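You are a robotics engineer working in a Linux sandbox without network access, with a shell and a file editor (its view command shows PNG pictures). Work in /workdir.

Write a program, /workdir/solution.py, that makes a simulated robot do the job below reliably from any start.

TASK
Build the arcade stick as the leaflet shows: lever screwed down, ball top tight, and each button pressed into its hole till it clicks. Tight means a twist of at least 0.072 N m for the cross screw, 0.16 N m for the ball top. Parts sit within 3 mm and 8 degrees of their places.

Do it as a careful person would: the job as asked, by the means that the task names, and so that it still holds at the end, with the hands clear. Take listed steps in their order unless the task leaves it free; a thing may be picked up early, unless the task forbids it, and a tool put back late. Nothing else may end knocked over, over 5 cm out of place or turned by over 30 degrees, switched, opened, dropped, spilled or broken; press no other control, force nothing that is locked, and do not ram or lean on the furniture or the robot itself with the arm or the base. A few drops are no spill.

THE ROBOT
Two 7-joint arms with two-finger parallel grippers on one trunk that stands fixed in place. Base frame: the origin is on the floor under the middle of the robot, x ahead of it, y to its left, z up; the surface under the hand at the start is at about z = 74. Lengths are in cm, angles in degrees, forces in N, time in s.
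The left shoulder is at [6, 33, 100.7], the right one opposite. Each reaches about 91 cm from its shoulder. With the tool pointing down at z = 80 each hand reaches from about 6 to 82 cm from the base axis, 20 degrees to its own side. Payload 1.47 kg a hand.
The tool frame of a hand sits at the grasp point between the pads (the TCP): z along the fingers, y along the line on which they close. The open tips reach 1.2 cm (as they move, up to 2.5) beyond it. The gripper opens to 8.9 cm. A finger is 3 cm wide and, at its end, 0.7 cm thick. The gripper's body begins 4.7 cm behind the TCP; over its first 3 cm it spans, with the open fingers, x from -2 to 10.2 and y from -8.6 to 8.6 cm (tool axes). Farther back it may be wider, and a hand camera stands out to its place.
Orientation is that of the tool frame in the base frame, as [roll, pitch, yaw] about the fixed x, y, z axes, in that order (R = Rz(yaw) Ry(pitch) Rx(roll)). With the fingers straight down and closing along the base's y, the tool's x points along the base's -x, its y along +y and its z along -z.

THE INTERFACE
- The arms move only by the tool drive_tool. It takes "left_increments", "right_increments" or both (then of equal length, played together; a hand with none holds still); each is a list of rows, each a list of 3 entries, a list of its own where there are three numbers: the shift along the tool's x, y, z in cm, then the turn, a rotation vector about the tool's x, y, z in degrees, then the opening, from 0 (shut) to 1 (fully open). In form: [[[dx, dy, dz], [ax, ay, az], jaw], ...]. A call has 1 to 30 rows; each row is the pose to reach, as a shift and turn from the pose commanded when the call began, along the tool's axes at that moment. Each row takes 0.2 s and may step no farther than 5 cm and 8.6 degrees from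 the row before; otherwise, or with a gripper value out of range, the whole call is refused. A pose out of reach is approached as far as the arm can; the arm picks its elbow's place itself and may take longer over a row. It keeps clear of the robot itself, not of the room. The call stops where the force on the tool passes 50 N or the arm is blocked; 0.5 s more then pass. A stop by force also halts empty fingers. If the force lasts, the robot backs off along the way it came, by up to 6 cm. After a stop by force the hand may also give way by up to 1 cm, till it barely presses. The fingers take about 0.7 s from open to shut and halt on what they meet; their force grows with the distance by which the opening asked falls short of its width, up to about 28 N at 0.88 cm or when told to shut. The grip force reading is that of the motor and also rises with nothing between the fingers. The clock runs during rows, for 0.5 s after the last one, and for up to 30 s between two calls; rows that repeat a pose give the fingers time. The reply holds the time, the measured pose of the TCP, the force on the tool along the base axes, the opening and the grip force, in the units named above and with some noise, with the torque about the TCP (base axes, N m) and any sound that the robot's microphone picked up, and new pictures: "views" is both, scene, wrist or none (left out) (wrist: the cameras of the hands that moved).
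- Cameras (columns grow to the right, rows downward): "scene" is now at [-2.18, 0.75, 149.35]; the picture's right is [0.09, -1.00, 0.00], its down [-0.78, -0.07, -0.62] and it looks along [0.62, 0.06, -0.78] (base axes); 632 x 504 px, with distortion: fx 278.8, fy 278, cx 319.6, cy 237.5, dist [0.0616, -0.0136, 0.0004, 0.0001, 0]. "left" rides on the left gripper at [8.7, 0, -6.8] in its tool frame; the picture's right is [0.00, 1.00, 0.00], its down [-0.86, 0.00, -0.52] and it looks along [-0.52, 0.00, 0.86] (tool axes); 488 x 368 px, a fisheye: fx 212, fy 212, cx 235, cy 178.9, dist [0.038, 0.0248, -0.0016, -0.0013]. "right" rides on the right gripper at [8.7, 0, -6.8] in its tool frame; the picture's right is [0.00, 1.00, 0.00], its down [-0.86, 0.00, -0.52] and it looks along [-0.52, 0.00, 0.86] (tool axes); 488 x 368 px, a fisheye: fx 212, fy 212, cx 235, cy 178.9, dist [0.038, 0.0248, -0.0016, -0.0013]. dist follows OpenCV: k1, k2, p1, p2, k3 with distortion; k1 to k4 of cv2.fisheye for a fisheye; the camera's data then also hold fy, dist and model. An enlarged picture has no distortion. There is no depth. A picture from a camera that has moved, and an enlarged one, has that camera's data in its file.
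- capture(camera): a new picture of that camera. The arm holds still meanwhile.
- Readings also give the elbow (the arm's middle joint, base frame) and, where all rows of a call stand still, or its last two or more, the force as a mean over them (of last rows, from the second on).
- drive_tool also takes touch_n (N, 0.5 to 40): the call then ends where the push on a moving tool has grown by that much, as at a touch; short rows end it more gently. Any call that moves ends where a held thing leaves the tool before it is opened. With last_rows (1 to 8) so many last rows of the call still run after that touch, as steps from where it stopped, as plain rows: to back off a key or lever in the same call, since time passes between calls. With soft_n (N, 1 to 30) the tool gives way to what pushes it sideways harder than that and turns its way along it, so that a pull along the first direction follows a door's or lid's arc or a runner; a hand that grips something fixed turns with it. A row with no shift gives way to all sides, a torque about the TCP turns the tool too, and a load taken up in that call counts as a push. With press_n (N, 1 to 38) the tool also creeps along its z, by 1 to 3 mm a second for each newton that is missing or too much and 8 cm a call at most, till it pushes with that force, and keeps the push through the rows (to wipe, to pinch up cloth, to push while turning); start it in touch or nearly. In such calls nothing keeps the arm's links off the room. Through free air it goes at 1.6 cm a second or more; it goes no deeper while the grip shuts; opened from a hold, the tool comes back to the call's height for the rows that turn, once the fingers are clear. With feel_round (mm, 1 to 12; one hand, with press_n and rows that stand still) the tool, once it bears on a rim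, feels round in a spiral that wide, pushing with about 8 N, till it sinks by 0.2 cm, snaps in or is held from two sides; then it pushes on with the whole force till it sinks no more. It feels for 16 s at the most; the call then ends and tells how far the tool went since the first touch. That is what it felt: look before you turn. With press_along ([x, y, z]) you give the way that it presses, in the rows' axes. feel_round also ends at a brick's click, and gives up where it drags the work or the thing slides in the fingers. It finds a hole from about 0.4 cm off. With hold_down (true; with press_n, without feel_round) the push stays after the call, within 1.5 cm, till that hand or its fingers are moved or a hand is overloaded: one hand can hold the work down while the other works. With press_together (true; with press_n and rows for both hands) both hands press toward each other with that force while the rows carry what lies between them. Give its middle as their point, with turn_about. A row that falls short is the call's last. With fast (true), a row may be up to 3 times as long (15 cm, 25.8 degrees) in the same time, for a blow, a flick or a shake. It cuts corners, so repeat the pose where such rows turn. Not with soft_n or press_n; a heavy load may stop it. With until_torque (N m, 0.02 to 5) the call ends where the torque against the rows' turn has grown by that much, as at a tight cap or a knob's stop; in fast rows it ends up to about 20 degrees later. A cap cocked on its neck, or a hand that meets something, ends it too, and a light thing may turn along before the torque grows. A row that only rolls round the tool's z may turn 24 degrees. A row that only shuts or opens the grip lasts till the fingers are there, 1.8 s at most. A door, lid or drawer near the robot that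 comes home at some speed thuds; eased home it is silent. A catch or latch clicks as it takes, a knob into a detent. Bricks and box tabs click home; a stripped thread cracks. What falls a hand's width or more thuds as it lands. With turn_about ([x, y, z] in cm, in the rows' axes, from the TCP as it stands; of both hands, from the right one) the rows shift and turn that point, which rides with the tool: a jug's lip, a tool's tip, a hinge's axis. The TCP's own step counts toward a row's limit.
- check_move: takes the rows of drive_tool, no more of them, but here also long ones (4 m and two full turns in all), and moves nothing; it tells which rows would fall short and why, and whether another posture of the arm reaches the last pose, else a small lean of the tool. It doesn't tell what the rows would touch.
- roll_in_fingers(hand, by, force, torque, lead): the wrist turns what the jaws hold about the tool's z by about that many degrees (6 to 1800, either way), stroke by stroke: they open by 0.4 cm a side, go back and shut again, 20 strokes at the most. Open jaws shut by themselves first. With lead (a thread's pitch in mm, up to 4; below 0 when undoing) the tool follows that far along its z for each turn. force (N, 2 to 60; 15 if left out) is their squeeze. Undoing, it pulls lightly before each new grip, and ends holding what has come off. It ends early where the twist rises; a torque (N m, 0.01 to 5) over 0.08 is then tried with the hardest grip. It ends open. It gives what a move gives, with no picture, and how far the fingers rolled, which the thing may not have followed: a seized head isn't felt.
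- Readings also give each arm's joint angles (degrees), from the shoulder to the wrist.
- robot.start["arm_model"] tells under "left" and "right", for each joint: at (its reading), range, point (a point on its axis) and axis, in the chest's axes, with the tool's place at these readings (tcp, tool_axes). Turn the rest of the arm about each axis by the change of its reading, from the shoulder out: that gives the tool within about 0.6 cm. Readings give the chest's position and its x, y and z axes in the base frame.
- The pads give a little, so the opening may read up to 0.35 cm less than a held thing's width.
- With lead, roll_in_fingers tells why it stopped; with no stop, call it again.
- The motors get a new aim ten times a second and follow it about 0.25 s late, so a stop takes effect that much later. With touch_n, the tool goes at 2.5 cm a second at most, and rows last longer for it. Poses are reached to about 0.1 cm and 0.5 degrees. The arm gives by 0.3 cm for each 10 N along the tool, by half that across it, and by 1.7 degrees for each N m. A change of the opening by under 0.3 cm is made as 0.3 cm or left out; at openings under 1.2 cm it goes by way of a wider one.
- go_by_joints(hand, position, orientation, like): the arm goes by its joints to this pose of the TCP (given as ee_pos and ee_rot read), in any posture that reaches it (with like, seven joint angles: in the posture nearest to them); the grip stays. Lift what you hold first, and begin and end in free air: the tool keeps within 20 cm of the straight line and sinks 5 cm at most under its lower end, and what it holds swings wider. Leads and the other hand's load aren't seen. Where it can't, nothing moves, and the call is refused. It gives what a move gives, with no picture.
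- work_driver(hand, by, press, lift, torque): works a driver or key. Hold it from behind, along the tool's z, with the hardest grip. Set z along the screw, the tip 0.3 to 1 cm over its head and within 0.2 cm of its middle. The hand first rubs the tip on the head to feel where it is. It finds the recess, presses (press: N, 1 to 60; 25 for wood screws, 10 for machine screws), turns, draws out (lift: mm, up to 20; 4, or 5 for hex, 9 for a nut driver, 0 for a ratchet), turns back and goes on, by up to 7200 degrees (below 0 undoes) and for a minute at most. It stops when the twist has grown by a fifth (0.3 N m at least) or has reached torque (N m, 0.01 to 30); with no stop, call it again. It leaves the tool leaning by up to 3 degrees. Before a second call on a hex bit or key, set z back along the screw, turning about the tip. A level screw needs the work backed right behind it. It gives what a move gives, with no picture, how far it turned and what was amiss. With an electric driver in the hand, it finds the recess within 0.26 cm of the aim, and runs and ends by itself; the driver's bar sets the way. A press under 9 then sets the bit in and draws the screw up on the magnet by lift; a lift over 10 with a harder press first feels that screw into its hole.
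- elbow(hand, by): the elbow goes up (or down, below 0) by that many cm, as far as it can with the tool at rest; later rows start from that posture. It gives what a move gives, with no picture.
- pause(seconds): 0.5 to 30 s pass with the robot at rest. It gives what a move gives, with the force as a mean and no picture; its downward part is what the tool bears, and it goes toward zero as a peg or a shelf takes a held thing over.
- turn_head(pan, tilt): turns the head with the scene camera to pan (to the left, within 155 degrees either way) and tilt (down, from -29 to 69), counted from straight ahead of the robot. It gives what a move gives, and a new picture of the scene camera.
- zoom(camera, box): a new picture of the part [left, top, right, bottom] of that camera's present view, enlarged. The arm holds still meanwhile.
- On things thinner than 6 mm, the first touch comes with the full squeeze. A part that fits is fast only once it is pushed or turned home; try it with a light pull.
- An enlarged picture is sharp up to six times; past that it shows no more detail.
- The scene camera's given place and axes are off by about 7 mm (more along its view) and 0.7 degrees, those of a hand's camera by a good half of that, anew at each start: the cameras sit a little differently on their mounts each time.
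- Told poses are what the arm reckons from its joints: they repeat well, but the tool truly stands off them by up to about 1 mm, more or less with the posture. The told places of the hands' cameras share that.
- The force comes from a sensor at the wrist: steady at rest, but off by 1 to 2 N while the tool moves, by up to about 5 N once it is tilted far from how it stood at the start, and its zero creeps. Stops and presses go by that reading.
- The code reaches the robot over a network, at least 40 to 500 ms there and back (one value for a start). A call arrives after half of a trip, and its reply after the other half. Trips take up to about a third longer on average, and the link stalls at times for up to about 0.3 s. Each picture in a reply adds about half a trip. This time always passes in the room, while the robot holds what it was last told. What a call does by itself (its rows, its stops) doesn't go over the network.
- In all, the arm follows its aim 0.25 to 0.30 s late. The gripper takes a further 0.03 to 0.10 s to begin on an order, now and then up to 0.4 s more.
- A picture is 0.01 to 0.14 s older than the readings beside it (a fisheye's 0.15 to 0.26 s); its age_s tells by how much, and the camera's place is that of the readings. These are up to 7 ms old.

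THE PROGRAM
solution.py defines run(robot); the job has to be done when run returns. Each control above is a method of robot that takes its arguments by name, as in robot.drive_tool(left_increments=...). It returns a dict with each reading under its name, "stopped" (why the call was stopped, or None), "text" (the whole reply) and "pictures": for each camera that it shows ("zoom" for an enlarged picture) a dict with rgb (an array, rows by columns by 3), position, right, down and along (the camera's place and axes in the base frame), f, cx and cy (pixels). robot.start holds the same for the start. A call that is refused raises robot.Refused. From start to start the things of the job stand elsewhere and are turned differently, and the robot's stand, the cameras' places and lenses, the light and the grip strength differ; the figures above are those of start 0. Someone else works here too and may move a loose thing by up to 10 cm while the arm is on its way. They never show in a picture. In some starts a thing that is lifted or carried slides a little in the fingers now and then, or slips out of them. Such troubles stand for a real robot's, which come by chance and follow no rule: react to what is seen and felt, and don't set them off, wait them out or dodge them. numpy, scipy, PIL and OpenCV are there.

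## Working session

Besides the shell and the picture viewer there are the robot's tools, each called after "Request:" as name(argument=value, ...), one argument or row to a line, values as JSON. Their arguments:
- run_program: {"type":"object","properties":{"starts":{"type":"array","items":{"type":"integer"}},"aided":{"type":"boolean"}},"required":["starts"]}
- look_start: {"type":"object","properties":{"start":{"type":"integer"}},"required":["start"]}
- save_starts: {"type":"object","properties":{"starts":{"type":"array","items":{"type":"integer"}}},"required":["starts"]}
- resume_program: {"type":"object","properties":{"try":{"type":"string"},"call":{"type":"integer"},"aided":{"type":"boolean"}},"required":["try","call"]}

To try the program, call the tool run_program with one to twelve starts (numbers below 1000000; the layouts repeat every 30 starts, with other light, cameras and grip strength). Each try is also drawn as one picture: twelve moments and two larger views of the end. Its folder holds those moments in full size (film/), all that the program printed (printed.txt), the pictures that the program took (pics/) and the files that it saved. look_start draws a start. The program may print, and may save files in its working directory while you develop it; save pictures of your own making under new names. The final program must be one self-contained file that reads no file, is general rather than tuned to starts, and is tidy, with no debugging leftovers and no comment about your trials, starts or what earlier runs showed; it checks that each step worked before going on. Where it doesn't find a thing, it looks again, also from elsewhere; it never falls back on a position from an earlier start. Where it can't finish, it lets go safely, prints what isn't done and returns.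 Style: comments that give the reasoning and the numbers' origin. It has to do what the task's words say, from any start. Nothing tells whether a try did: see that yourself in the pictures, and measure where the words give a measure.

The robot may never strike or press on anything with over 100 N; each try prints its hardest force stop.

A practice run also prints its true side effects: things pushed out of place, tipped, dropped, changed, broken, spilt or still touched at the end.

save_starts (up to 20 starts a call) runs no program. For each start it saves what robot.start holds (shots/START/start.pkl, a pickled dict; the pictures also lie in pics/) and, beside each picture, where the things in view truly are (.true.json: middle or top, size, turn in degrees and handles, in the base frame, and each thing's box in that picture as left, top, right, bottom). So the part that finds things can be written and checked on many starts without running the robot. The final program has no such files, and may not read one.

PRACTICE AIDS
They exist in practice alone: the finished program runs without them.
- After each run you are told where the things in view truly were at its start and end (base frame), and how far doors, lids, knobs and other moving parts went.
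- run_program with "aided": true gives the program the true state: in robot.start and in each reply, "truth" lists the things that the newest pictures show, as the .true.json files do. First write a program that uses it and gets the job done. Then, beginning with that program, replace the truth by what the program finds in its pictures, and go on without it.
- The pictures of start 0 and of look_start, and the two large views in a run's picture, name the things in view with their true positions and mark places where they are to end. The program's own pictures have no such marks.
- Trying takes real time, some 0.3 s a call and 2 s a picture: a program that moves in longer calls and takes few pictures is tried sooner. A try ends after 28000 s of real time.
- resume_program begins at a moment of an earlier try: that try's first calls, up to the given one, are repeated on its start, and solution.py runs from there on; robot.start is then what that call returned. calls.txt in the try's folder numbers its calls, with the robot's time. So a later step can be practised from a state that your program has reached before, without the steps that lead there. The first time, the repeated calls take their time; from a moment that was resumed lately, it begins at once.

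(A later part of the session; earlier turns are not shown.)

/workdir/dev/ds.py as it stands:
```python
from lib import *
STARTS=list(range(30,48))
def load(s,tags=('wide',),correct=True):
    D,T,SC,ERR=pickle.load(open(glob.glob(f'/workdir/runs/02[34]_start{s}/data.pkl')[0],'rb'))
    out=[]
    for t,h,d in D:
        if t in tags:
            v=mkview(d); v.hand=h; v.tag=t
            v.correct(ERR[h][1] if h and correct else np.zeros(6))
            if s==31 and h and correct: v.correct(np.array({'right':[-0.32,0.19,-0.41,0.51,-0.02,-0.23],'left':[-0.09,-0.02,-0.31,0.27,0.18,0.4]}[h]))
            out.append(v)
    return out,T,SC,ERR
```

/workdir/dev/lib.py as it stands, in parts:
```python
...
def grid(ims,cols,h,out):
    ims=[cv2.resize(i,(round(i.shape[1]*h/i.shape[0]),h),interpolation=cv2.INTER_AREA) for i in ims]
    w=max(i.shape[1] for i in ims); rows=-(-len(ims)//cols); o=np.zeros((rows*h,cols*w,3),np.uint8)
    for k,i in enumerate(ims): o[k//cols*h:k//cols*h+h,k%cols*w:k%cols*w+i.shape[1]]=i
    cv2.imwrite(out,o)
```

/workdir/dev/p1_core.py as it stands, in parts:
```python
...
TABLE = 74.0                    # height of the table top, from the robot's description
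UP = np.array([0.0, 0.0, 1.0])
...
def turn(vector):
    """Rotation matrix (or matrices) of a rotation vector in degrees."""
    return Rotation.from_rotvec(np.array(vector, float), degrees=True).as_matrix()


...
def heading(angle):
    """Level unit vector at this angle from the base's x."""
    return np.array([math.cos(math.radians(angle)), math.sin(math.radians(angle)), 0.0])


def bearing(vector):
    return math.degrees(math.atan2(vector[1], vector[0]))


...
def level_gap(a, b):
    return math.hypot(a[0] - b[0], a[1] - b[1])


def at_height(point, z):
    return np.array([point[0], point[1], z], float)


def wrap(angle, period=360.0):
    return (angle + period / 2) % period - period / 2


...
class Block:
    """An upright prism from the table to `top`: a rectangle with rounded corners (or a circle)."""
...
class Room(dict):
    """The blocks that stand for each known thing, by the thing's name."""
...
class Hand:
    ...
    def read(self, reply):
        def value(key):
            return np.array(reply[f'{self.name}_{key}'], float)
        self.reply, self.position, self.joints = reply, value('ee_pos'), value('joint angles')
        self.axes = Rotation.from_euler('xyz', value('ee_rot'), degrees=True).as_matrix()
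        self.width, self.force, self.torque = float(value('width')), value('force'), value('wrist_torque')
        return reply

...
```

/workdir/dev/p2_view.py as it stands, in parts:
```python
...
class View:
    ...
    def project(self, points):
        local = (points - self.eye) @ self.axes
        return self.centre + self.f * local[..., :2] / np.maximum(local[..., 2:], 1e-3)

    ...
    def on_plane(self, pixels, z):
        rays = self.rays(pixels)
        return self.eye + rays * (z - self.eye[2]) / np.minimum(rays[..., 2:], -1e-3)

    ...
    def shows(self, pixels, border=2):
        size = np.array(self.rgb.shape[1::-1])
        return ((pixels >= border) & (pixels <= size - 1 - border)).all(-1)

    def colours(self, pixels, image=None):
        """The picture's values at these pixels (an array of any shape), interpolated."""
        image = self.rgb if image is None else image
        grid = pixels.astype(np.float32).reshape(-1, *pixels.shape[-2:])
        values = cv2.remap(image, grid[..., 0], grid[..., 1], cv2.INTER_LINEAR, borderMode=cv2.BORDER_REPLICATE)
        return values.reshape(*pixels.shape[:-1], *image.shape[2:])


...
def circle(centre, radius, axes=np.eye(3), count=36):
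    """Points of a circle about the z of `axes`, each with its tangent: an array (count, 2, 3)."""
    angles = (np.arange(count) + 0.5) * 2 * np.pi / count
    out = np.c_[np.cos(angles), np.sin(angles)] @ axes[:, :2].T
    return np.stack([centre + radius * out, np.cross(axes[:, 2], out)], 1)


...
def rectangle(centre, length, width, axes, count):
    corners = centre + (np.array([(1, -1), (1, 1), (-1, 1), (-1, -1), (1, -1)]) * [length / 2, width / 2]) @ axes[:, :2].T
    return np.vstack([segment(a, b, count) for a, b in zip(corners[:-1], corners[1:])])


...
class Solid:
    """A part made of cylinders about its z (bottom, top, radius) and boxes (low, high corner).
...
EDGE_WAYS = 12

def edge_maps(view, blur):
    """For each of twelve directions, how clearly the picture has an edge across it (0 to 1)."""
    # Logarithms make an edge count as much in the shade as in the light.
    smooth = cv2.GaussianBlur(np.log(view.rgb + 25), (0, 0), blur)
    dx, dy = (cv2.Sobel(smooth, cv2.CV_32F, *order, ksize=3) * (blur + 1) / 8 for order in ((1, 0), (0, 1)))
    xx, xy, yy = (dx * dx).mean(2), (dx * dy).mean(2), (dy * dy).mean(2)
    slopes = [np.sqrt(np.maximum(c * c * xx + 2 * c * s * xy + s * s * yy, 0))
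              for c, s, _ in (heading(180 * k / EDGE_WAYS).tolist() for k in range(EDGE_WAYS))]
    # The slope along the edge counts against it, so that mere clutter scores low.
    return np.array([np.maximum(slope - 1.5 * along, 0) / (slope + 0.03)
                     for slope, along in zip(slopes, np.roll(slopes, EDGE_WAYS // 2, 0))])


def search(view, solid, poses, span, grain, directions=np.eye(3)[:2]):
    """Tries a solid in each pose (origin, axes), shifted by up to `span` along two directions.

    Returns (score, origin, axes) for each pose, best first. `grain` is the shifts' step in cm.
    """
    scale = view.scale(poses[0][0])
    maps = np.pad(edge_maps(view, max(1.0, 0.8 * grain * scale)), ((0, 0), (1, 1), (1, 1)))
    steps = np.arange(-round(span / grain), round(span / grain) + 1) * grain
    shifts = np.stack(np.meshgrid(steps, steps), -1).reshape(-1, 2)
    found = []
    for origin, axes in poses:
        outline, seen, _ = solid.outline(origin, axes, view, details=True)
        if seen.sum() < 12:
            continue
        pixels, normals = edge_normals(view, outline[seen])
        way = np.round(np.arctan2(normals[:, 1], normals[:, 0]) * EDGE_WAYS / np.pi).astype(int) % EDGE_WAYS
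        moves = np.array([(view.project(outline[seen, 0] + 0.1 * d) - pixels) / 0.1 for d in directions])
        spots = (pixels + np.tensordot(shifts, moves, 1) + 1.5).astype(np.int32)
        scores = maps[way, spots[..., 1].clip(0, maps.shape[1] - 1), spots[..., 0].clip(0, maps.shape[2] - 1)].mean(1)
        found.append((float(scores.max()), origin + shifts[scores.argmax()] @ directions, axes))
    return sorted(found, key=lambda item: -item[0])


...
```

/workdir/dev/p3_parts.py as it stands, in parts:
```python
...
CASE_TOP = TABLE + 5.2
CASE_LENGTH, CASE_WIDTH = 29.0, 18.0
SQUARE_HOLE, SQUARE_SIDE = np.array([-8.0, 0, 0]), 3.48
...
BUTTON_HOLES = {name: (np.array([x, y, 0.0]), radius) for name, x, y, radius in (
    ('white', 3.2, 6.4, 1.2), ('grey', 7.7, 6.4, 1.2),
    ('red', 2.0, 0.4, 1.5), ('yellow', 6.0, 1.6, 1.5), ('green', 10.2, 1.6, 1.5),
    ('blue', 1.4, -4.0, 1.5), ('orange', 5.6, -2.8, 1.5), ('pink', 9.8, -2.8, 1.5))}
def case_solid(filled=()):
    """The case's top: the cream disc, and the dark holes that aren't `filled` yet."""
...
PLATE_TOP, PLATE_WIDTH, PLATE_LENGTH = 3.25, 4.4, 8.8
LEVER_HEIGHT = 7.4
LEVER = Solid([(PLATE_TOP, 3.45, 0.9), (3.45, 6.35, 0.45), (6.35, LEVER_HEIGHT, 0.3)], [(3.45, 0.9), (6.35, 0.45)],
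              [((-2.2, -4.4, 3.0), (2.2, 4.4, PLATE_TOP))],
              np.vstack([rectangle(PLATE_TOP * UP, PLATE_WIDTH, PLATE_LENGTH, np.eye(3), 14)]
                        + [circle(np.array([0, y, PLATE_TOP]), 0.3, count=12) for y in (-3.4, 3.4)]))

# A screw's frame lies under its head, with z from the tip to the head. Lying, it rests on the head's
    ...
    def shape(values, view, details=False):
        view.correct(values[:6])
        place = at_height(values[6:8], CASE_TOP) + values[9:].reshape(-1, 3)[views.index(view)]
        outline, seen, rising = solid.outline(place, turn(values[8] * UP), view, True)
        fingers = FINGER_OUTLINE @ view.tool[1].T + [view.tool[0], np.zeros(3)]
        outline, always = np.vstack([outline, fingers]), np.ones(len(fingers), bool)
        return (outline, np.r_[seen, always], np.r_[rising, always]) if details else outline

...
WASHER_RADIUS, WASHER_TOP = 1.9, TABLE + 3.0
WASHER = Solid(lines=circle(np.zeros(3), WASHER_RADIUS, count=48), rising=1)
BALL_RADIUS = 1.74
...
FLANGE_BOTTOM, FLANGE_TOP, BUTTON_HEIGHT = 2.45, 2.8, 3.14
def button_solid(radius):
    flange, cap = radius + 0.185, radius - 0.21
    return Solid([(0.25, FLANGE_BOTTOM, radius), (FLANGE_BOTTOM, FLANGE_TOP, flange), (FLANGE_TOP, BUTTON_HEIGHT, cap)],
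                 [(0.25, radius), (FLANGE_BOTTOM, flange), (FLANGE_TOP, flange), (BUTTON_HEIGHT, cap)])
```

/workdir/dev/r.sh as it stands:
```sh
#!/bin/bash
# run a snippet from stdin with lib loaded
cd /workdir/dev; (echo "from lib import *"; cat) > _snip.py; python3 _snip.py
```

View /tmp/a.png

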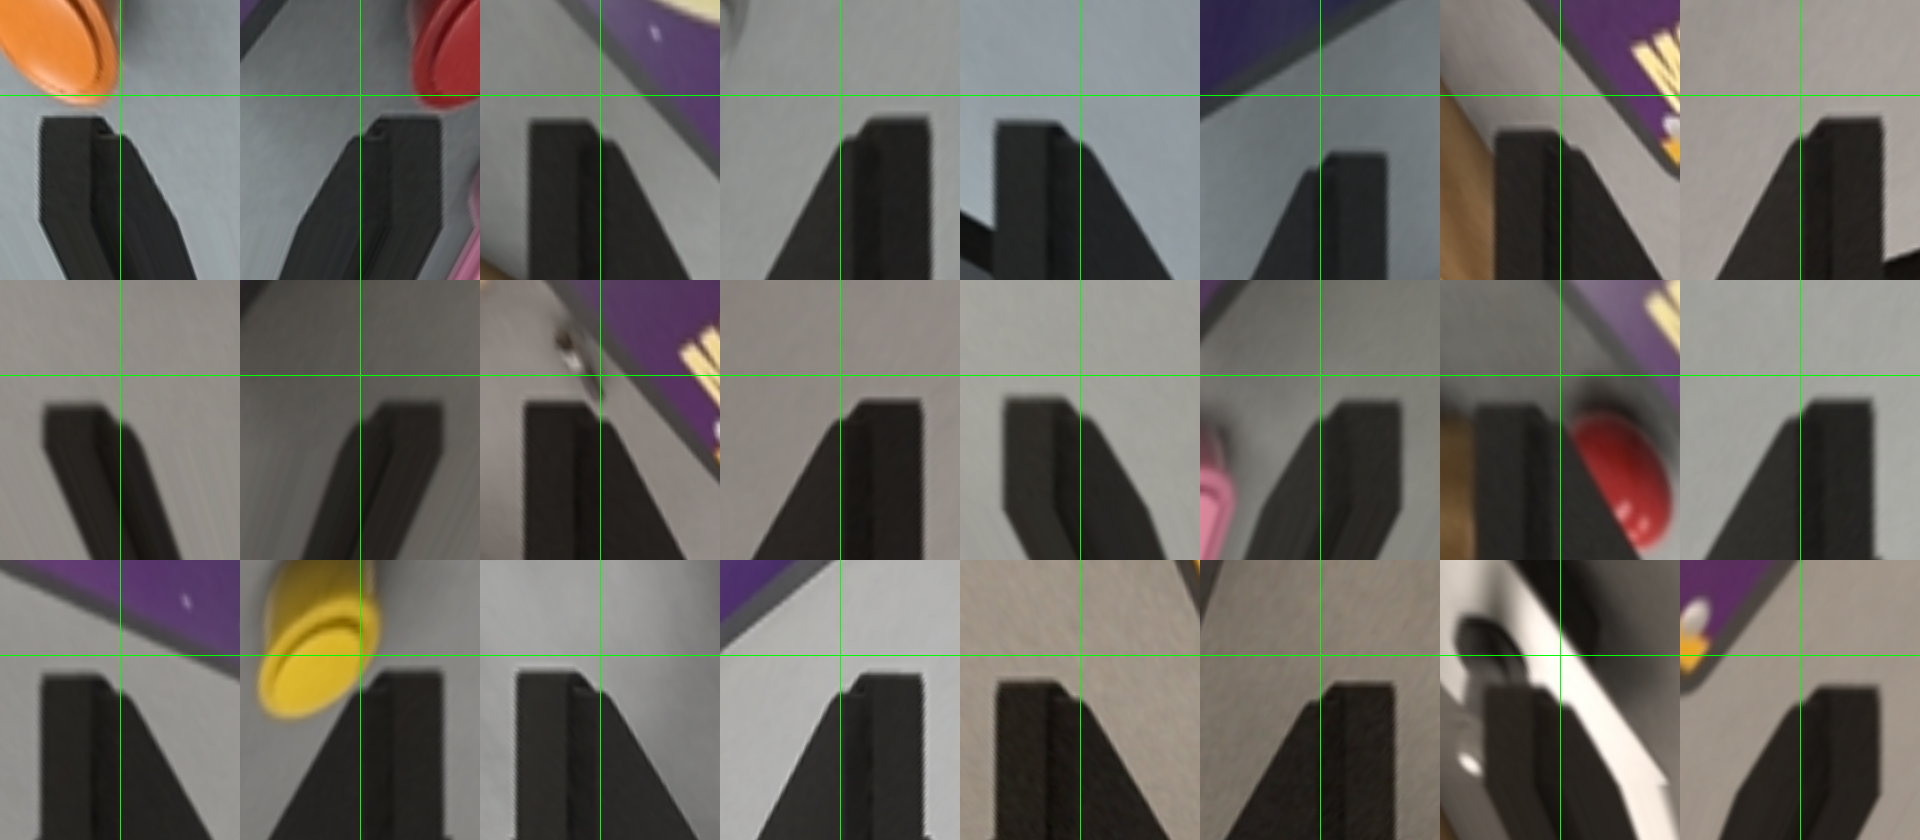

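```bash
cd /workdir/dev; ./r.sh <<'E'
from ds import *
from collections import defaultdict
S=defaultdict(list); ims=[]
for s in STARTS:
    V,T,SC,ERR=load(s,('wide','leaflet'))
    l=T['arcade stick leaflet']; c=T['arcade stick case']
    if s>44: print(s,l['centre'],l['yaw'],len(SC),len(T),[k for k in T if 'button' not in k][5:])
    for v in V:
        if v.tag=='leaflet':
            A=turn(l['yaw']*UP); P=np.array(l['centre'])
            u,w=np.meshgrid(np.arange(-23,23,.12),np.arange(16,-16,-.12))
            up=A@[0,math.sin(math.radians(27)),math.cos(math.radians(27))]
            ims.append(v.colours(v.project(P-2.9*A[:,1]+u[...,None]*A[:,0]+w[...,None]*up)).astype(np.uint8)[:,:,::-1]); continue
        tab=np.median(v.rgb.reshape(-1,3),0)
        for n,x in T.items():
            if n=='screws' or 'size' not in x: continue
            P=np.array(x['centre']); A=turn(x['yaw']*UP)
            if 'button' in n: pts=circle(at_height(P,77.1),.7,count=12)[:,0]
            elif n=='ball top': pts=circle(at_height(P,75.7),1.1,count=12)[:,0]
            elif n=='dust washer': pts=circle(at_height(P,77),1.2,count=12)[:,0]
            elif n=='screw holder': pts=rectangle(at_height(P,75.6),14,3,A,3)[:,0]
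            elif n=='tool block': pts=rectangle(at_height(P,81),9,5.5,A,3)[:,0]
            elif n=='joystick lever': pts=circle(at_height(P,77.4),.7,count=12)[:,0]
            elif n=='arcade stick case': pts=circle(at_height(P,79.2)-7.7*A[:,0],4.5,count=12)[:,0]
            else: continue
            px=v.project(pts)
            if v.shows(px,10).all(): S[n].append(np.log((np.median(v.colours(px[None])[0],0)+10)/(tab+10)))
for n,a in S.items():
    a=np.array(a); f=np.c_[a.mean(1),a[:,0]-a[:,1],a[:,2]-a[:,1]]
    print(n[:14].ljust(14),len(a),np.median(f,0).round(2),np.percentile(f,5,0).round(2),np.percentile(f,95,0).round(2))
grid(ims,5,267,'/tmp/a.png')
E
```

```text
45 [93.9, -9.2, 87.3] -81.0 2 18 ['way bar (green end pushed in: it drives in; red: o', 'electric cross screwdriver shaft', 'tool block', 'screws', 'arcade stick leaflet']
46 [92.9, -12.6, 87.3] -96.0 2 19 ['way bar (green end pushed in: it drives in; red: o', 'electric cross screwdriver shaft', 'tool block', 'screws', 'arcade stick leaflet', 'screw holder']Traceback (most recent call last):
  File "/workdir/dev/_snip.py", line 7, in <module>
    l=T['arcade stick leaflet']; c=T['arcade stick case']
      ~^^^^^^^^^^^^^^^^^^^^^^^^
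KeyError: 'arcade stick leaflet'
```

View /tmp/a.png

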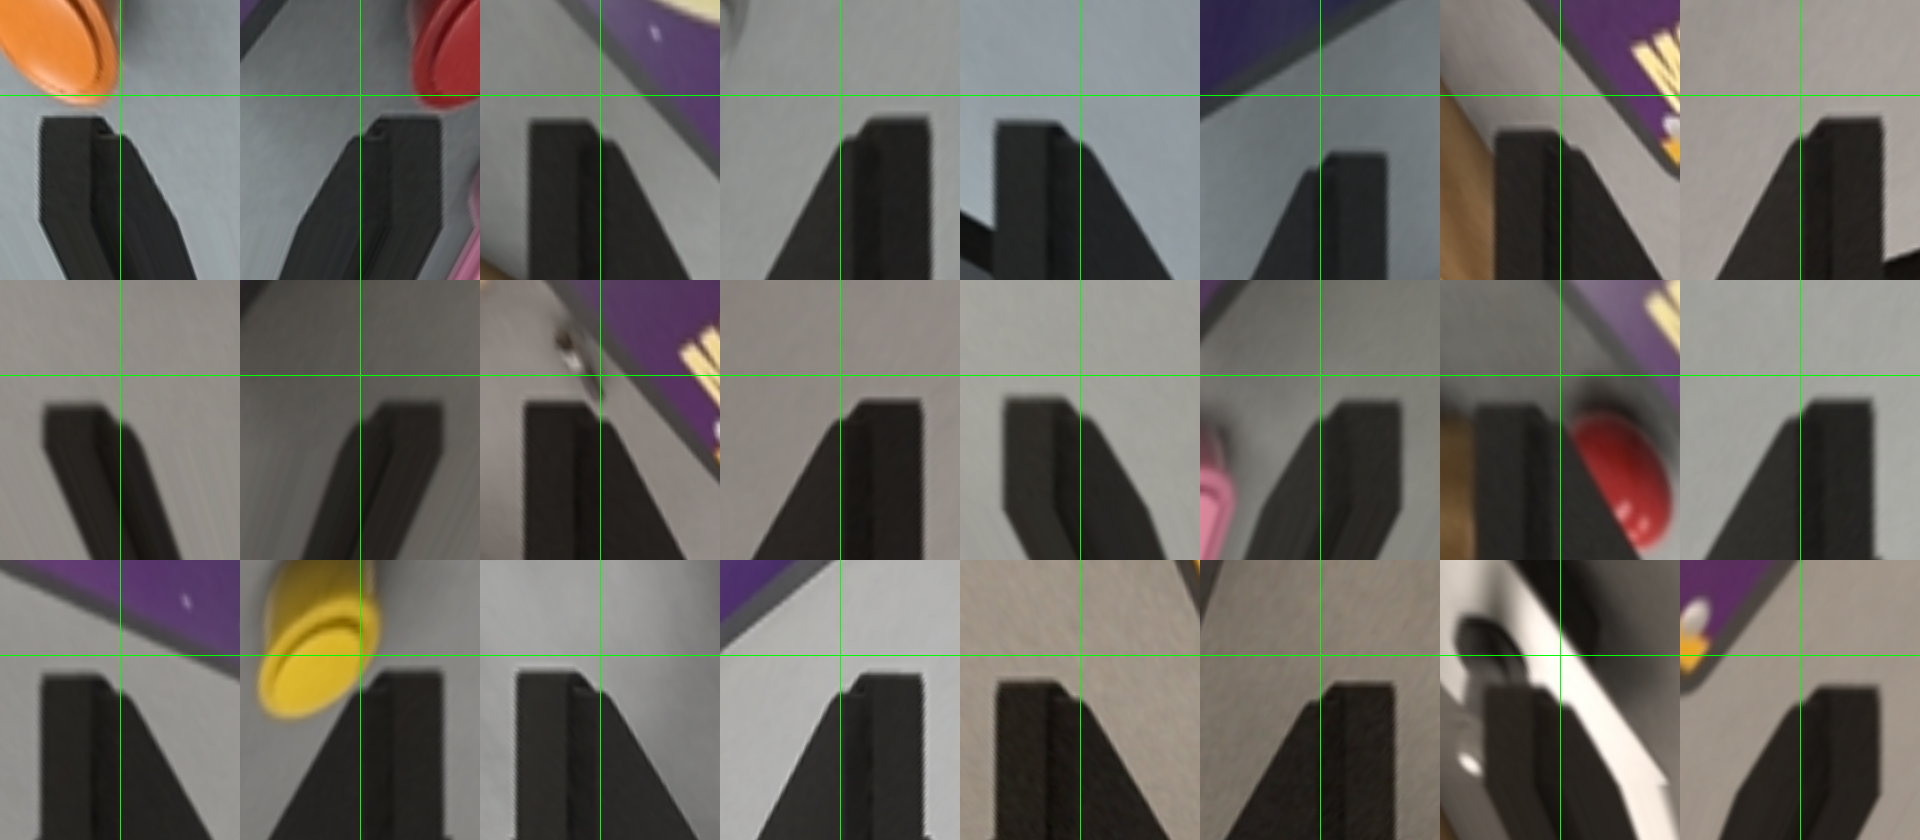

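```bash
cd /workdir/dev; ./r.sh <<'E'
from ds import *
from collections import defaultdict
S=defaultdict(list); ims=[]
for s in STARTS:
    V,T,SC,ERR=load(s,('wide','leaflet'))
    l=T.get('arcade stick leaflet',dict(centre=[96,15,87],yaw=-90)); c=T['arcade stick case']
    for v in V:
        if v.tag=='leaflet':
            A=turn(l['yaw']*UP); P=np.array(l['centre'])
            u,w=np.meshgrid(np.arange(-23,23,.12),np.arange(16,-16,-.12))
            up=A@[0,math.sin(math.radians(27)),math.cos(math.radians(27))]
            ims.append(v.colours(v.project(P-2.9*A[:,1]+u[...,None]*A[:,0]+w[...,None]*up)).astype(np.uint8)[:,:,::-1]); continue
        tab=np.median(v.rgb.reshape(-1,3),0)
        for n,x in T.items():
            if n=='screws' or 'size' not in x: continue
            P=np.array(x['centre']); A=turn(x['yaw']*UP)
            if 'button' in n: pts=circle(at_height(P,77.1),.7,count=12)[:,0]
            elif n=='ball top': pts=circle(at_height(P,75.7),1.1,count=12)[:,0]
            elif n=='dust washer': pts=circle(at_height(P,77),1.2,count=12)[:,0]
            elif n=='screw holder': pts=rectangle(at_height(P,75.6),14,3,A,3)[:,0]
            elif n=='tool block': pts=rectangle(at_height(P,81),9,5.5,A,3)[:,0]
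            elif n=='joystick lever': pts=circle(at_height(P,77.4),.7,count=12)[:,0]
            elif n=='arcade stick case': pts=circle(at_height(P,79.2)-7.7*A[:,0],4.5,count=12)[:,0]
            else: continue
            px=v.project(pts)
            if v.shows(px,10).all(): S[n].append(np.log((np.median(v.colours(px[None])[0],0)+10)/(tab+10)))
for n,a in S.items():
    a=np.array(a); f=np.c_[a.mean(1),a[:,0]-a[:,1],a[:,2]-a[:,1]]
    print(n[:14].ljust(14),len(a),np.median(f,0).round(2),np.percentile(f,5,0).round(2),np.percentile(f,95,0).round(2))
grid(ims,5,267,'/tmp/b.png')
E
```

```text
white push but 41 [ 0.45  0.02 -0.02] [ 0.37 -0.   -0.04] [ 0.49  0.02 -0.01]
green push but 35 [-0.35 -0.63 -0.54] [-0.46 -0.68 -0.56] [-0.11 -0.41 -0.36]
pink push butt 46 [0.24 0.42 0.17] [0.14 0.35 0.14] [0.32 0.45 0.19]
blue push butt 32 [-0.29 -0.44  0.52] [-0.41 -0.48  0.4 ] [-0.07 -0.24  0.54]
yellow push bu 40 [-0.04  0.16 -1.18] [-0.15  0.12 -1.25] [ 0.15  0.18 -0.72]
red push butto 27 [-0.5   1.12  0.02] [-0.58  0.77  0.01] [-0.18  1.2   0.06]
grey push butt 37 [-0.1  0.  -0. ] [-0.18 -0.   -0.02] [0.01 0.01 0.  ]
tool block     17 [-0.16  0.19 -0.36] [-0.27  0.11 -0.39] [-0.09  0.22 -0.3 ]
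joystick lever 34 [-0.7   0.    0.01] [-1.07 -0.02 -0.01] [-0.19  0.02  0.03]
dust washer    28 [-0.83  0.01  0.  ] [-0.95 -0.01 -0.01] [-0.36  0.02  0.02]
ball top       26 [-0.65  1.2   0.04] [-0.71  1.16  0.02] [-0.61  1.26  0.05]
screw holder   20 [-0.05  0.15 -0.22] [-0.11  0.12 -0.24] [ 0.03  0.16 -0.21]
arcade stick c 21 [ 0.38  0.04 -0.22] [ 0.27  0.01 -0.26] [ 0.44  0.06 -0.13]
orange push bu 34 [-0.18  0.55 -0.77] [-0.26  0.45 -0.84] [ 0.02  0.58 -0.47]
```

View /tmp/b.png

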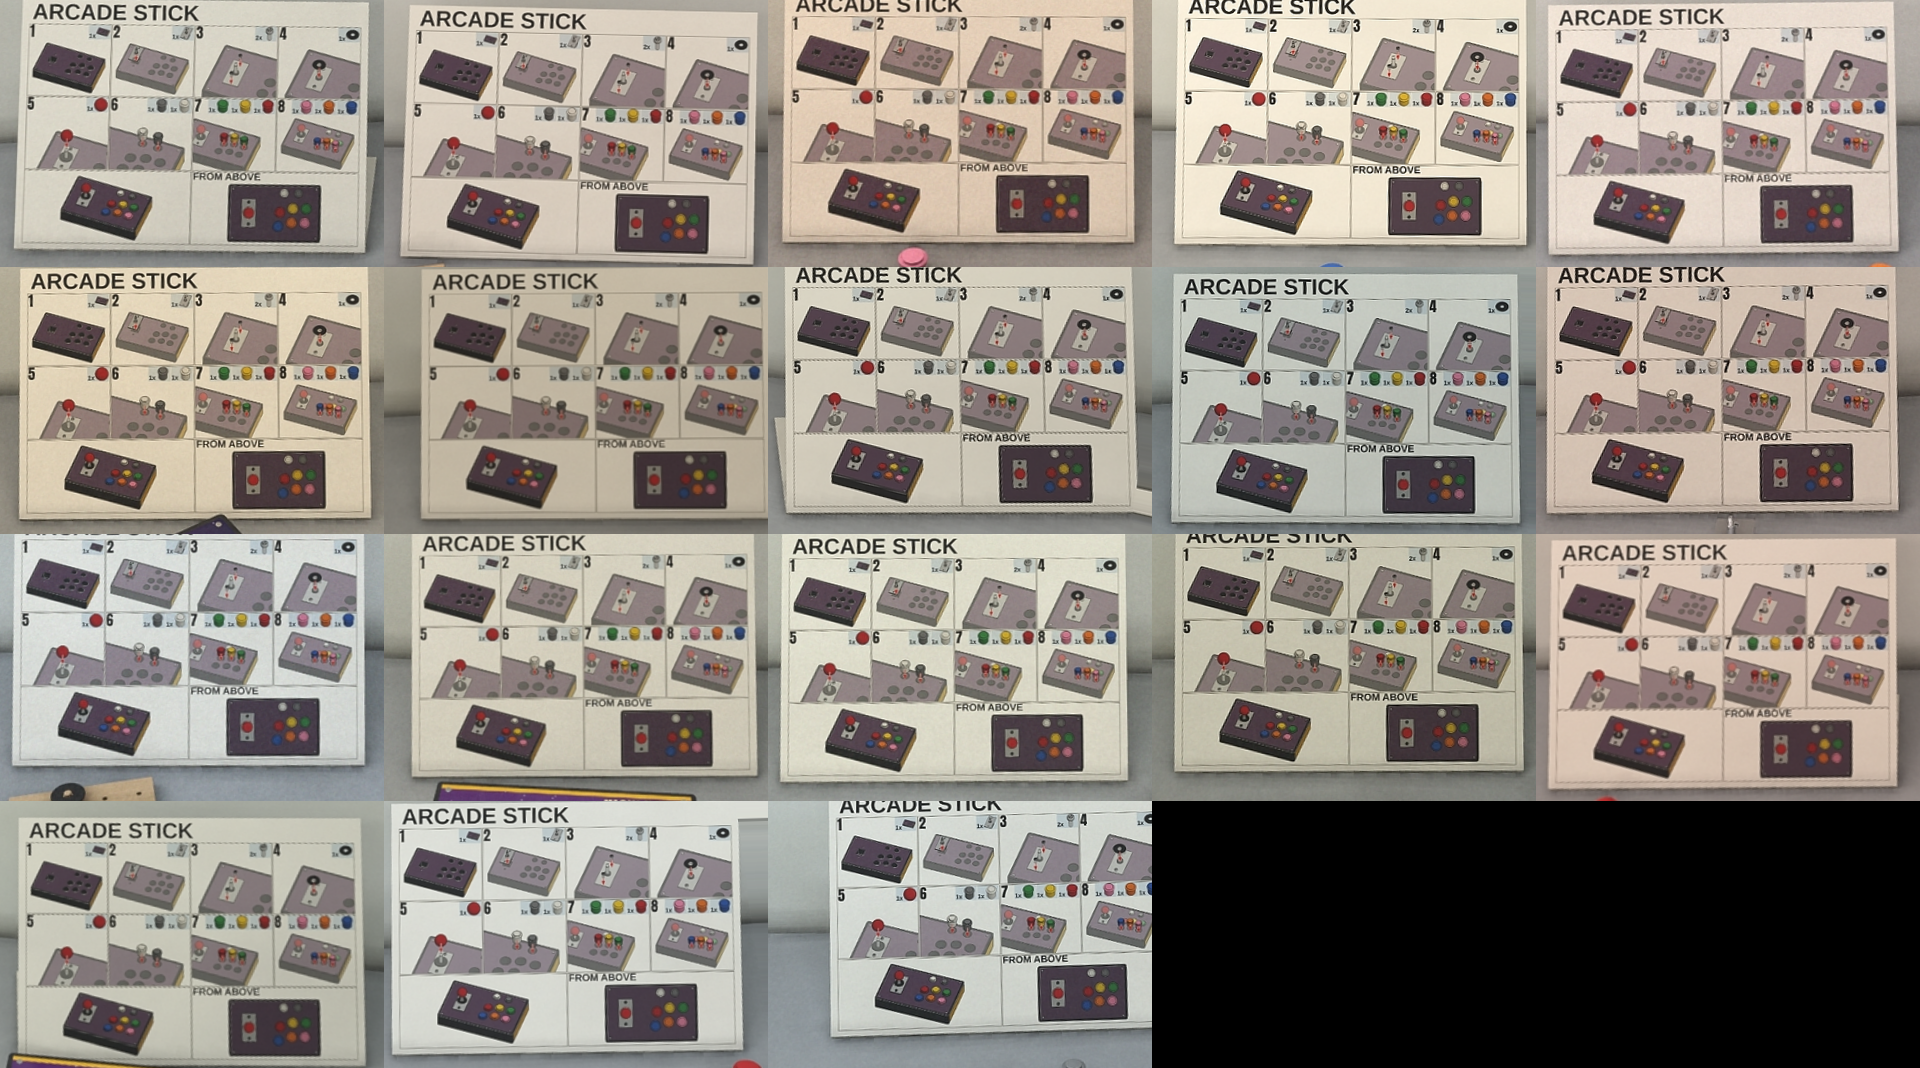

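```bash
cd /workdir/dev; python3 - <<'E'
s=open('p2_view.py').read()
s=s.replace('''def edge_maps(view, blur):
    """For each of twelve directions, how clearly the picture has an edge across it (0 to 1)."""
    # Logarithms make an edge count as much in the shade as in the light.
    smooth = cv2.GaussianBlur(np.log(view.rgb + 25), (0, 0), blur)''','''def edge_maps(rgb, blur):
    """For each of twelve directions, how clearly the picture has an edge across it (0 to 1)."""
    # Logarithms make an edge count as much in the shade as in the light.
    smooth = cv2.GaussianBlur(np.log(rgb + 25), (0, 0), blur)''')
s=s.replace("edge_maps(view, max(1.0, 0.8 * grain * scale))","edge_maps(view.rgb, max(1.0, 0.8 * grain * scale))")
open('p2_view.py','w').write(s)
E
cat > p4_find.py <<'E'


# ---------------------------------------------------------------- finding things on the table

class Kind:
    """How one kind of thing looks from above, and what room it takes.

    Standing on the table, its frame lies at height `z`. `flat` is its clearest outline, which lies
    in one level plane; `probe` are points in that plane that have its `colour`. It looks the same
    again when turned by `period` degrees (0 for a round thing). `blocks` are the arguments of its
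    Blocks, with the tops counted from its frame.
    """

    def __init__(self, solid, z, flat, probe, colour, period, blocks):
        self.solid, self.z, self.flat, self.probe = solid, z, flat, probe[:, 0]
        self.colour, self.period, self.shapes = np.array(colour), period, blocks
        self.size = np.linalg.norm(flat[:, 0, :2], axis=1).max()

    def blocks(self, origin, axes):
        return [Block(origin + axes @ [x, y, 0], origin[2] + top, length, width, bearing(axes[:, 0]), radius)
                for x, y, top, length, width, radius in self.shapes]


def ring(z, radius, count=24):
    return circle(z * UP, radius, count=count)


def button_kind(name, colour):
    radius = BUTTON_HOLES[name][1] - 0.04
    flat = np.vstack([ring(3.0, radius + 0.185), ring(3.0, radius - 0.21)])
    return Kind(button_solid(radius), TABLE, flat, ring(3.0, 0.6, 8), colour, 0,
                [(0, 0, BUTTON_HEIGHT, 0, 0, radius + 0.19)])


def wooden_kind(length, width, top, colour, extras):
    flat = rectangle(top * UP, length, width, np.eye(3), 16)
    probe = rectangle(top * UP, length - 1.5, width - 1.2, np.eye(3), 4)
    return Kind(Solid(lines=flat), TABLE, flat, probe, colour, 180, [(0, 0, top, length, width, 0)] + extras)


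# Colours are logarithms of ratios to the table's: brightness, red over green, blue over green.
BUTTON_COLOURS = dict(white=(0.45, 0.02, -0.02), grey=(-0.1, 0, 0), red=(-0.45, 1.05, 0.02),
                      yellow=(0, 0.16, -1.1), green=(-0.3, -0.6, -0.5), blue=(-0.25, -0.4, 0.5),
                      orange=(-0.15, 0.55, -0.72), pink=(0.24, 0.42, 0.17))
BLOCK_HEIGHT, RACK_HEIGHT, WASHER_PEG = 7.0, 1.6, np.array([-1.4, 0, 0])
# In the order of search: large things first, and the red button before the ball, whose plain circle fits both.
KINDS = {
    'case': Kind(case_solid(), CASE_TOP, case_solid().lines[::2], circle(SQUARE_HOLE, 4.5, count=8), (0.38, 0.04, -0.2),
                 360, [(0, 0, 0, CASE_LENGTH, CASE_WIDTH, 0)]),
    'block': wooden_kind(10.5, 7, BLOCK_HEIGHT, (-0.16, 0.18, -0.35), []),
    'rack': wooden_kind(16, 5, RACK_HEIGHT, (-0.05, 0.15, -0.22), [(x, 0, 3.3, 0, 0, 0.5) for x in (-6, WASHER_PEG[0])]),
    'washer': Kind(WASHER, WASHER_TOP, ring(0, WASHER_RADIUS), ring(0, 1.2, 8), (-0.75, 0, 0), 0,
                   [(0, 0, 0, 0, 0, WASHER_RADIUS)]),
    'lever': Kind(LEVER, TABLE, np.vstack([PLATE_OUTLINE, ring(PLATE_TOP, 0.9, 16)]), ring(PLATE_TOP, 0.7, 8),
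                  (-0.65, 0, 0), 180, [(0, 0, PLATE_TOP, PLATE_WIDTH, PLATE_LENGTH, 0), (0, 0, LEVER_HEIGHT, 0, 0, 0.5)]),
    **{name: button_kind(name, colour) for name, colour in BUTTON_COLOURS.items()},
    'ball': Kind(Ball, TABLE + BALL_RADIUS, ring(0, BALL_RADIUS + 0.05), ring(0, 1.1, 8), (-0.62, 1.2, 0.04), 0,
                 [(0, 0, BALL_RADIUS, 0, 0, BALL_RADIUS)])}


def tints(view):
    """Each pixel's colour against the table's, which fills most of any wide view."""
    logs = np.log(view.rgb + 10)
    red, green, blue = np.moveaxis(logs - np.median(logs[::8, ::8], (0, 1)), 2, 0)
    return np.dstack([(red + green + blue) / 3, red - green, blue - green]).astype(np.float32)


def likeness(tint, colour):
    """How well tints match a colour, from 0 to 1. Gloss takes up to two fifths off a colour's strength."""
    spread = np.r_[0.18, 0.1, 0.1] + 0.25 * np.abs(colour) * [abs(min(colour[0], 0)) > 0, 1, 1]
    return np.exp(-0.5 * (((tint - colour) / spread) ** 2).sum(-1)).astype(np.float32)


def uncovered(view, blocks, margin):
    """A picture that is 1 where none of these blocks, grown by `margin`, is in the way, else 0."""
    free = np.ones(view.rgb.shape[:2], np.float32)
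    for block in blocks:
        out = circle(np.zeros(3), 1.0, count=16)[:, 0, :2]
        rim = block.centre[:2] + (np.sign(out) * block.half + out * (block.radius + margin)) @ block.axes.T
        corners = np.vstack([np.c_[rim, np.full(len(rim), z)] for z in (TABLE, block.top + margin)])
        if ((corners - view.eye) @ view.axes[:, 2]).min() > 1:
            cv2.fillConvexPoly(free, cv2.convexHull(view.project(corners).astype(np.int32)), 0)
    return free


# The part of the table that the arms can work on.
WORK_LOW, WORK_HIGH = np.array([24.0, -68.0]), np.array([98.0, 68.0])


def level_grid(view, z, grain, low, high):
    """Points of a level plane, between `low` and `high`, as far as the view may show them."""
    rows, columns = view.rgb.shape[:2]
    corners = view.on_plane([(0, 0), (columns, 0), (0, rows), (columns, rows)], z)[:, :2]
    low, high = np.maximum(low, corners.min(0)), np.minimum(high, corners.max(0))
    x, y = np.meshgrid(*(np.arange(a, b, grain) for a, b in zip(low, high)), indexing='ij')
    return np.dstack([x, y, np.full_like(x, z)])


def sweep(view, kind, others, low, high):
    """Slides and turns a kind's flat outline over a view. Returns the three best poses, as (origin, axes)."""
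    grain = 0.15 if kind.size < 3 else 0.3
    points = level_grid(view, kind.z + kind.flat[0, 0, 2], grain, low - kind.size, high + kind.size)
    if min(points.shape[:2]) < 8:
        return []
    pixels = view.project(points)
    free = view.colours(pixels, uncovered(view, others, 0)) * view.shows(pixels)
    border = math.ceil(kind.size / grain) + 1
    edges = np.pad(edge_maps(view.colours(pixels), 1.0) * free, ((0, 0), (border, border), (border, border)))
    alike = np.pad(likeness(view.colours(pixels, tints(view)), kind.colour) * free, border)
    rows, columns = free.shape

    def mean_at(images, offsets):
        starts = np.round(offsets[:, :2] / grain).astype(int) + border
        return sum(image[r:r + rows, c:c + columns] for image, (r, c) in zip(images, starts)) / len(starts)

    yaws = np.arange(0, max(kind.period, 1), 2 * math.degrees(grain / kind.size))
    best, best_yaw = np.zeros(free.shape), np.zeros(free.shape)
    for yaw in yaws:
        axes = turn(yaw * UP)
        flat = kind.flat @ axes.T
        ways = np.round(np.arctan2(-flat[:, 1, 1], flat[:, 1, 0]) * EDGE_WAYS / np.pi).astype(int) % EDGE_WAYS
        score = mean_at([edges[way] for way in ways], flat[:, 0]) * np.sqrt(mean_at([alike] * len(kind.probe), kind.probe @ axes.T))
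        best_yaw[score > best] = yaw
        best = np.maximum(best, score)
    best *= ((points[..., :2] >= low) & (points[..., :2] <= high)).all(-1)
    poses = []
    while len(poses) < 3 and best.max() > 0.08:
        peak = np.unravel_index(best.argmax(), best.shape)
        poses.append((at_height(points[peak], kind.z), turn(best_yaw[peak] * UP)))
        best[np.linalg.norm(points - points[peak], axis=2) < 2.5] = 0
    return poses


def sightings(views, kind, others, low=WORK_LOW, high=WORK_HIGH):
    """Where the views may show a thing of this kind: (score, origin, axes), best first."""
    found = []
    for view in views:
        tint = tints(view)
        for origin, axes in sweep(view, kind, others, low, high):
            turns = (-4, -2, -1, 0, 1, 2, 4) if kind.period else (0,)
            for score, origin, axes in search(view, kind.solid, [(origin, turn(a * UP) @ axes) for a in turns], 0.6, 0.1)[:1]:
                colours = view.colours(view.project(origin + kind.probe @ axes.T)[None], tint)
                found.append((score * math.sqrt(likeness(colours, kind.colour).mean()), origin, axes))
    return sorted(found, key=lambda item: -item[0])
E
python3 - <<'E'
s=open('/workdir/dev/p3_parts.py').read()
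s=s.replace('''LEVER = Solid([(PLATE_TOP, 3.45, 0.9), (3.45, 6.35, 0.45), (6.35, LEVER_HEIGHT, 0.3)], [(3.45, 0.9), (6.35, 0.45)],
              [((-2.2, -4.4, 3.0), (2.2, 4.4, PLATE_TOP))],
              np.vstack([rectangle(PLATE_TOP * UP, PLATE_WIDTH, PLATE_LENGTH, np.eye(3), 14)]
                        + [circle(np.array([0, y, PLATE_TOP]), 0.3, count=12) for y in (-3.4, 3.4)]))
''','''PLATE_OUTLINE = np.vstack([rectangle(PLATE_TOP * UP, PLATE_WIDTH, PLATE_LENGTH, np.eye(3), 14)]
                          + [circle(np.array([0, y, PLATE_TOP]), 0.3, count=12) for y in (-3.4, 3.4)])
LEVER = Solid([(PLATE_TOP, 3.45, 0.9), (3.45, 6.35, 0.45), (6.35, LEVER_HEIGHT, 0.3)], [(3.45, 0.9), (6.35, 0.45)],
              [((-2.2, -4.4, 3.0), (2.2, 4.4, PLATE_TOP))], PLATE_OUTLINE)
''')
open('/workdir/dev/p3_parts.py','w').write(s)
E
cat >> ds.py <<'E'
NAMES={'case':'arcade stick case','block':'tool block','rack':'screw holder','washer':'dust washer','lever':'joystick lever','ball':'ball top',**{n:n+' push button' for n in BUTTON_HOLES}}
def leaflet_blocks_truth(T):
    l=T.get('arcade stick leaflet',dict(centre=[98,8,87],yaw=-90)); A=turn(l['yaw']*UP); o=at_height(l['centre'],74)-9.65*A[:,1]
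    return [Block(o+A[:,1]*(13.5*k/6+20)/2,74+26.5*(k+1)/6,42,20-13.5*k/6,l['yaw']) for k in range(6)]
E
./r.sh <<'E'
from ds import *
import time
from collections import defaultdict
R=defaultdict(list); TT=defaultdict(float)
for s in STARTS[:9]:
    V,T,SC,ERR=load(s); room=Room(); room['leaflet']=leaflet_blocks_truth(T)
    for n,k in KINDS.items():
        t0=time.time()
        f=sightings(V,k,room.blocks(skip=['rack'] if n=='washer' else [])); TT[n]+=time.time()-t0
        x=T[NAMES[n]]
        good=[a for a in f if level_gap(a[1],x['centre'])<1.2]; bad=[a for a in f if level_gap(a[1],x['centre'])>2]
        R[n].append((good[0][0] if good else 0,bad[0][0] if bad else 0,level_gap(f[0][1],x['centre']) if f else 99,abs(wrap(bearing(f[0][2][:,0])-x['yaw'],k.period)) if f and k.period else 0))
        if f: room[n]=k.blocks(*f[0][1:])
        if n=='block' and f: room['driver']=[Block(f[0][1],96.6,4.2,4.2,bearing(f[0][2][:,0]))]
for n,r in R.items():
    r=np.array(r); print(n.ljust(7),'good',r[:,0].round(2),'bad',r[:,1].max().round(2),'err',r[:,2].max().round(2),r[:,3].max().round(1),'t',round(TT[n]/len(r),1))
E
```

```text
Traceback (most recent call last):
  File "/workdir/dev/_snip.py", line 11, in <module>
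    x=T[NAMES[n]]
      ~^^^^^^^^^^
KeyError: 'tool block'
```

```bash
cd /workdir/dev; cat >> ds.py <<'E'
def truth(T,n):
    if n=='block': return T['electric cross screwdriver']
    if n=='rack' and 'screw holder' not in T:
        w=T['dust washer']; return dict(centre=np.array(w['centre'])+1.4*heading(w['yaw']),yaw=w['yaw'])
    return T[NAMES[n]]
E
cat > test_find.py <<'E'
from ds import *
import time
from collections import defaultdict
R=defaultdict(list); TT=defaultdict(float)
for s in STARTS[int(sys.argv[1]):int(sys.argv[2])]:
    V,T,SC,ERR=load(s); room=Room(); room['leaflet']=leaflet_blocks_truth(T)
    for n,k in KINDS.items():
        t0=time.time()
        f=sightings(V,k,room.blocks(skip=['rack'] if n=='washer' else [])); TT[n]+=time.time()-t0
        x=truth(T,n)
        good=[a for a in f if level_gap(a[1],x['centre'])<1.2]; bad=[a for a in f if level_gap(a[1],x['centre'])>2]
        R[n].append((good[0][0] if good else 0,bad[0][0] if bad else 0,level_gap(f[0][1],x['centre']) if f else 99,abs(wrap(bearing(f[0][2][:,0])-x['yaw'],k.period)) if f and k.period else 0))
        if f: room[n]=k.blocks(*f[0][1:])
        if n=='block' and f: room['driver']=[Block(f[0][1],96.6,4.2,4.2,bearing(f[0][2][:,0]))]
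for n,r in R.items():
    r=np.array(r); print(n.ljust(7),'good',r[:,0].round(2),'bad',r[:,1].max().round(2),'err',r[:,2].max().round(2),r[:,3].max().round(1),'t',round(TT[n]/len(r),1))
E
python3 test_find.py 0 9 > /tmp/o1 2>&1 & python3 test_find.py 9 18 > /tmp/o2 2>&1; wait; cat /tmp/o1 /tmp/o2
```

```text
case    good [0.7  0.74 0.66 0.63 0.61 0.73 0.64 0.73 0.56] bad 0.27 err 0.32 0.9 t 1.8
block   good [0.45 0.41 0.52 0.45 0.38 0.38 0.43 0.46 0.45] bad 0.33 err 1.15 1.0 t 0.8
rack    good [0.71 0.68 0.67 0.68 0.7  0.67 0.7  0.74 0.68] bad 0.41 err 0.23 1.2 t 1.1
washer  good [0.76 0.74 0.65 0.72 0.72 0.73 0.76 0.75 0.76] bad 0.35 err 0.25 0.0 t 1.0
lever   good [0.5  0.61 0.48 0.6  0.47 0.48 0.49 0.65 0.54] bad 0.24 err 0.2 1.3 t 1.2
white   good [0.65 0.66 0.64 0.65 0.63 0.62 0.63 0.63 0.61] bad 0.16 err 0.24 0.0 t 0.6
grey    good [0.4  0.46 0.36 0.42 0.42 0.44 0.29 0.41 0.44] bad 0.26 err 0.3 0.0 t 1.0
red     good [0.54 0.54 0.49 0.55 0.49 0.55 0.49 0.48 0.52] bad 0.53 err 62.57 0.0 t 0.5
yellow  good [0.57 0.52 0.58 0.6  0.59 0.57 0.53 0.54 0.48] bad 0.16 err 0.26 0.0 t 0.4
green   good [0.5  0.52 0.26 0.32 0.44 0.47 0.35 0.52 0.5 ] bad 0.14 err 0.26 0.0 t 0.4
blue    good [0.46 0.55 0.57 0.56 0.47 0.46 0.52 0.56 0.51] bad 0.0 err 0.25 0.0 t 0.4
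orange  good [0.4  0.63 0.55 0.5  0.64 0.55 0.6  0.45 0.58] bad 0.12 err 0.17 0.0 t 0.4
pink    good [0.62 0.62 0.66 0.63 0.57 0.53 0.63 0.57 0.58] bad 0.15 err 0.31 0.0 t 0.4
ball    good [0.72 0.75 0.74 0.69 0.   0.73 0.   0.   0.75] bad 0.72 err 62.88 0.0 t 0.4
case    good [0.72 0.67 0.73 0.62 0.53 0.69 0.73 0.6  0.68] bad 0.26 err 0.37 1.2 t 1.8
block   good [0.44 0.51 0.45 0.3  0.38 0.53 0.39 0.33 0.31] bad 0.31 err 1.24 0.7 t 0.8
rack    good [0.67 0.67 0.71 0.68 0.71 0.73 0.68 0.63 0.69] bad 0.36 err 0.37 0.5 t 1.1
washer  good [0.76 0.77 0.73 0.74 0.73 0.74 0.72 0.72 0.78] bad 0.36 err 0.28 0.0 t 1.0
lever   good [0.39 0.52 0.5  0.48 0.67 0.57 0.52 0.48 0.43] bad 0.27 err 0.27 3.3 t 1.1
white   good [0.64 0.65 0.63 0.65 0.63 0.68 0.63 0.65 0.63] bad 0.16 err 0.29 0.0 t 0.6
grey    good [0.46 0.42 0.33 0.4  0.41 0.46 0.37 0.33 0.44] bad 0.24 err 0.59 0.0 t 1.0
red     good [0.61 0.59 0.59 0.58 0.5  0.39 0.48 0.57 0.51] bad 0.56 err 75.31 0.0 t 0.5
yellow  good [0.6  0.61 0.6  0.62 0.54 0.58 0.5  0.57 0.5 ] bad 0.08 err 0.29 0.0 t 0.4
green   good [0.46 0.49 0.48 0.53 0.54 0.46 0.51 0.42 0.51] bad 0.09 err 0.23 0.0 t 0.4
blue    good [0.52 0.45 0.55 0.52 0.58 0.55 0.57 0.46 0.44] bad 0.13 err 0.27 0.0 t 0.4
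orange  good [0.61 0.61 0.61 0.53 0.53 0.45 0.58 0.6  0.62] bad 0.07 err 0.19 0.0 t 0.4
pink    good [0.6  0.58 0.63 0.61 0.63 0.62 0.62 0.62 0.64] bad 0.21 err 0.27 0.0 t 0.5
ball    good [0.75 0.72 0.77 0.75 0.   0.76 0.72 0.74 0.74] bad 0.65 err 75.77 0.0 t 0.4
```

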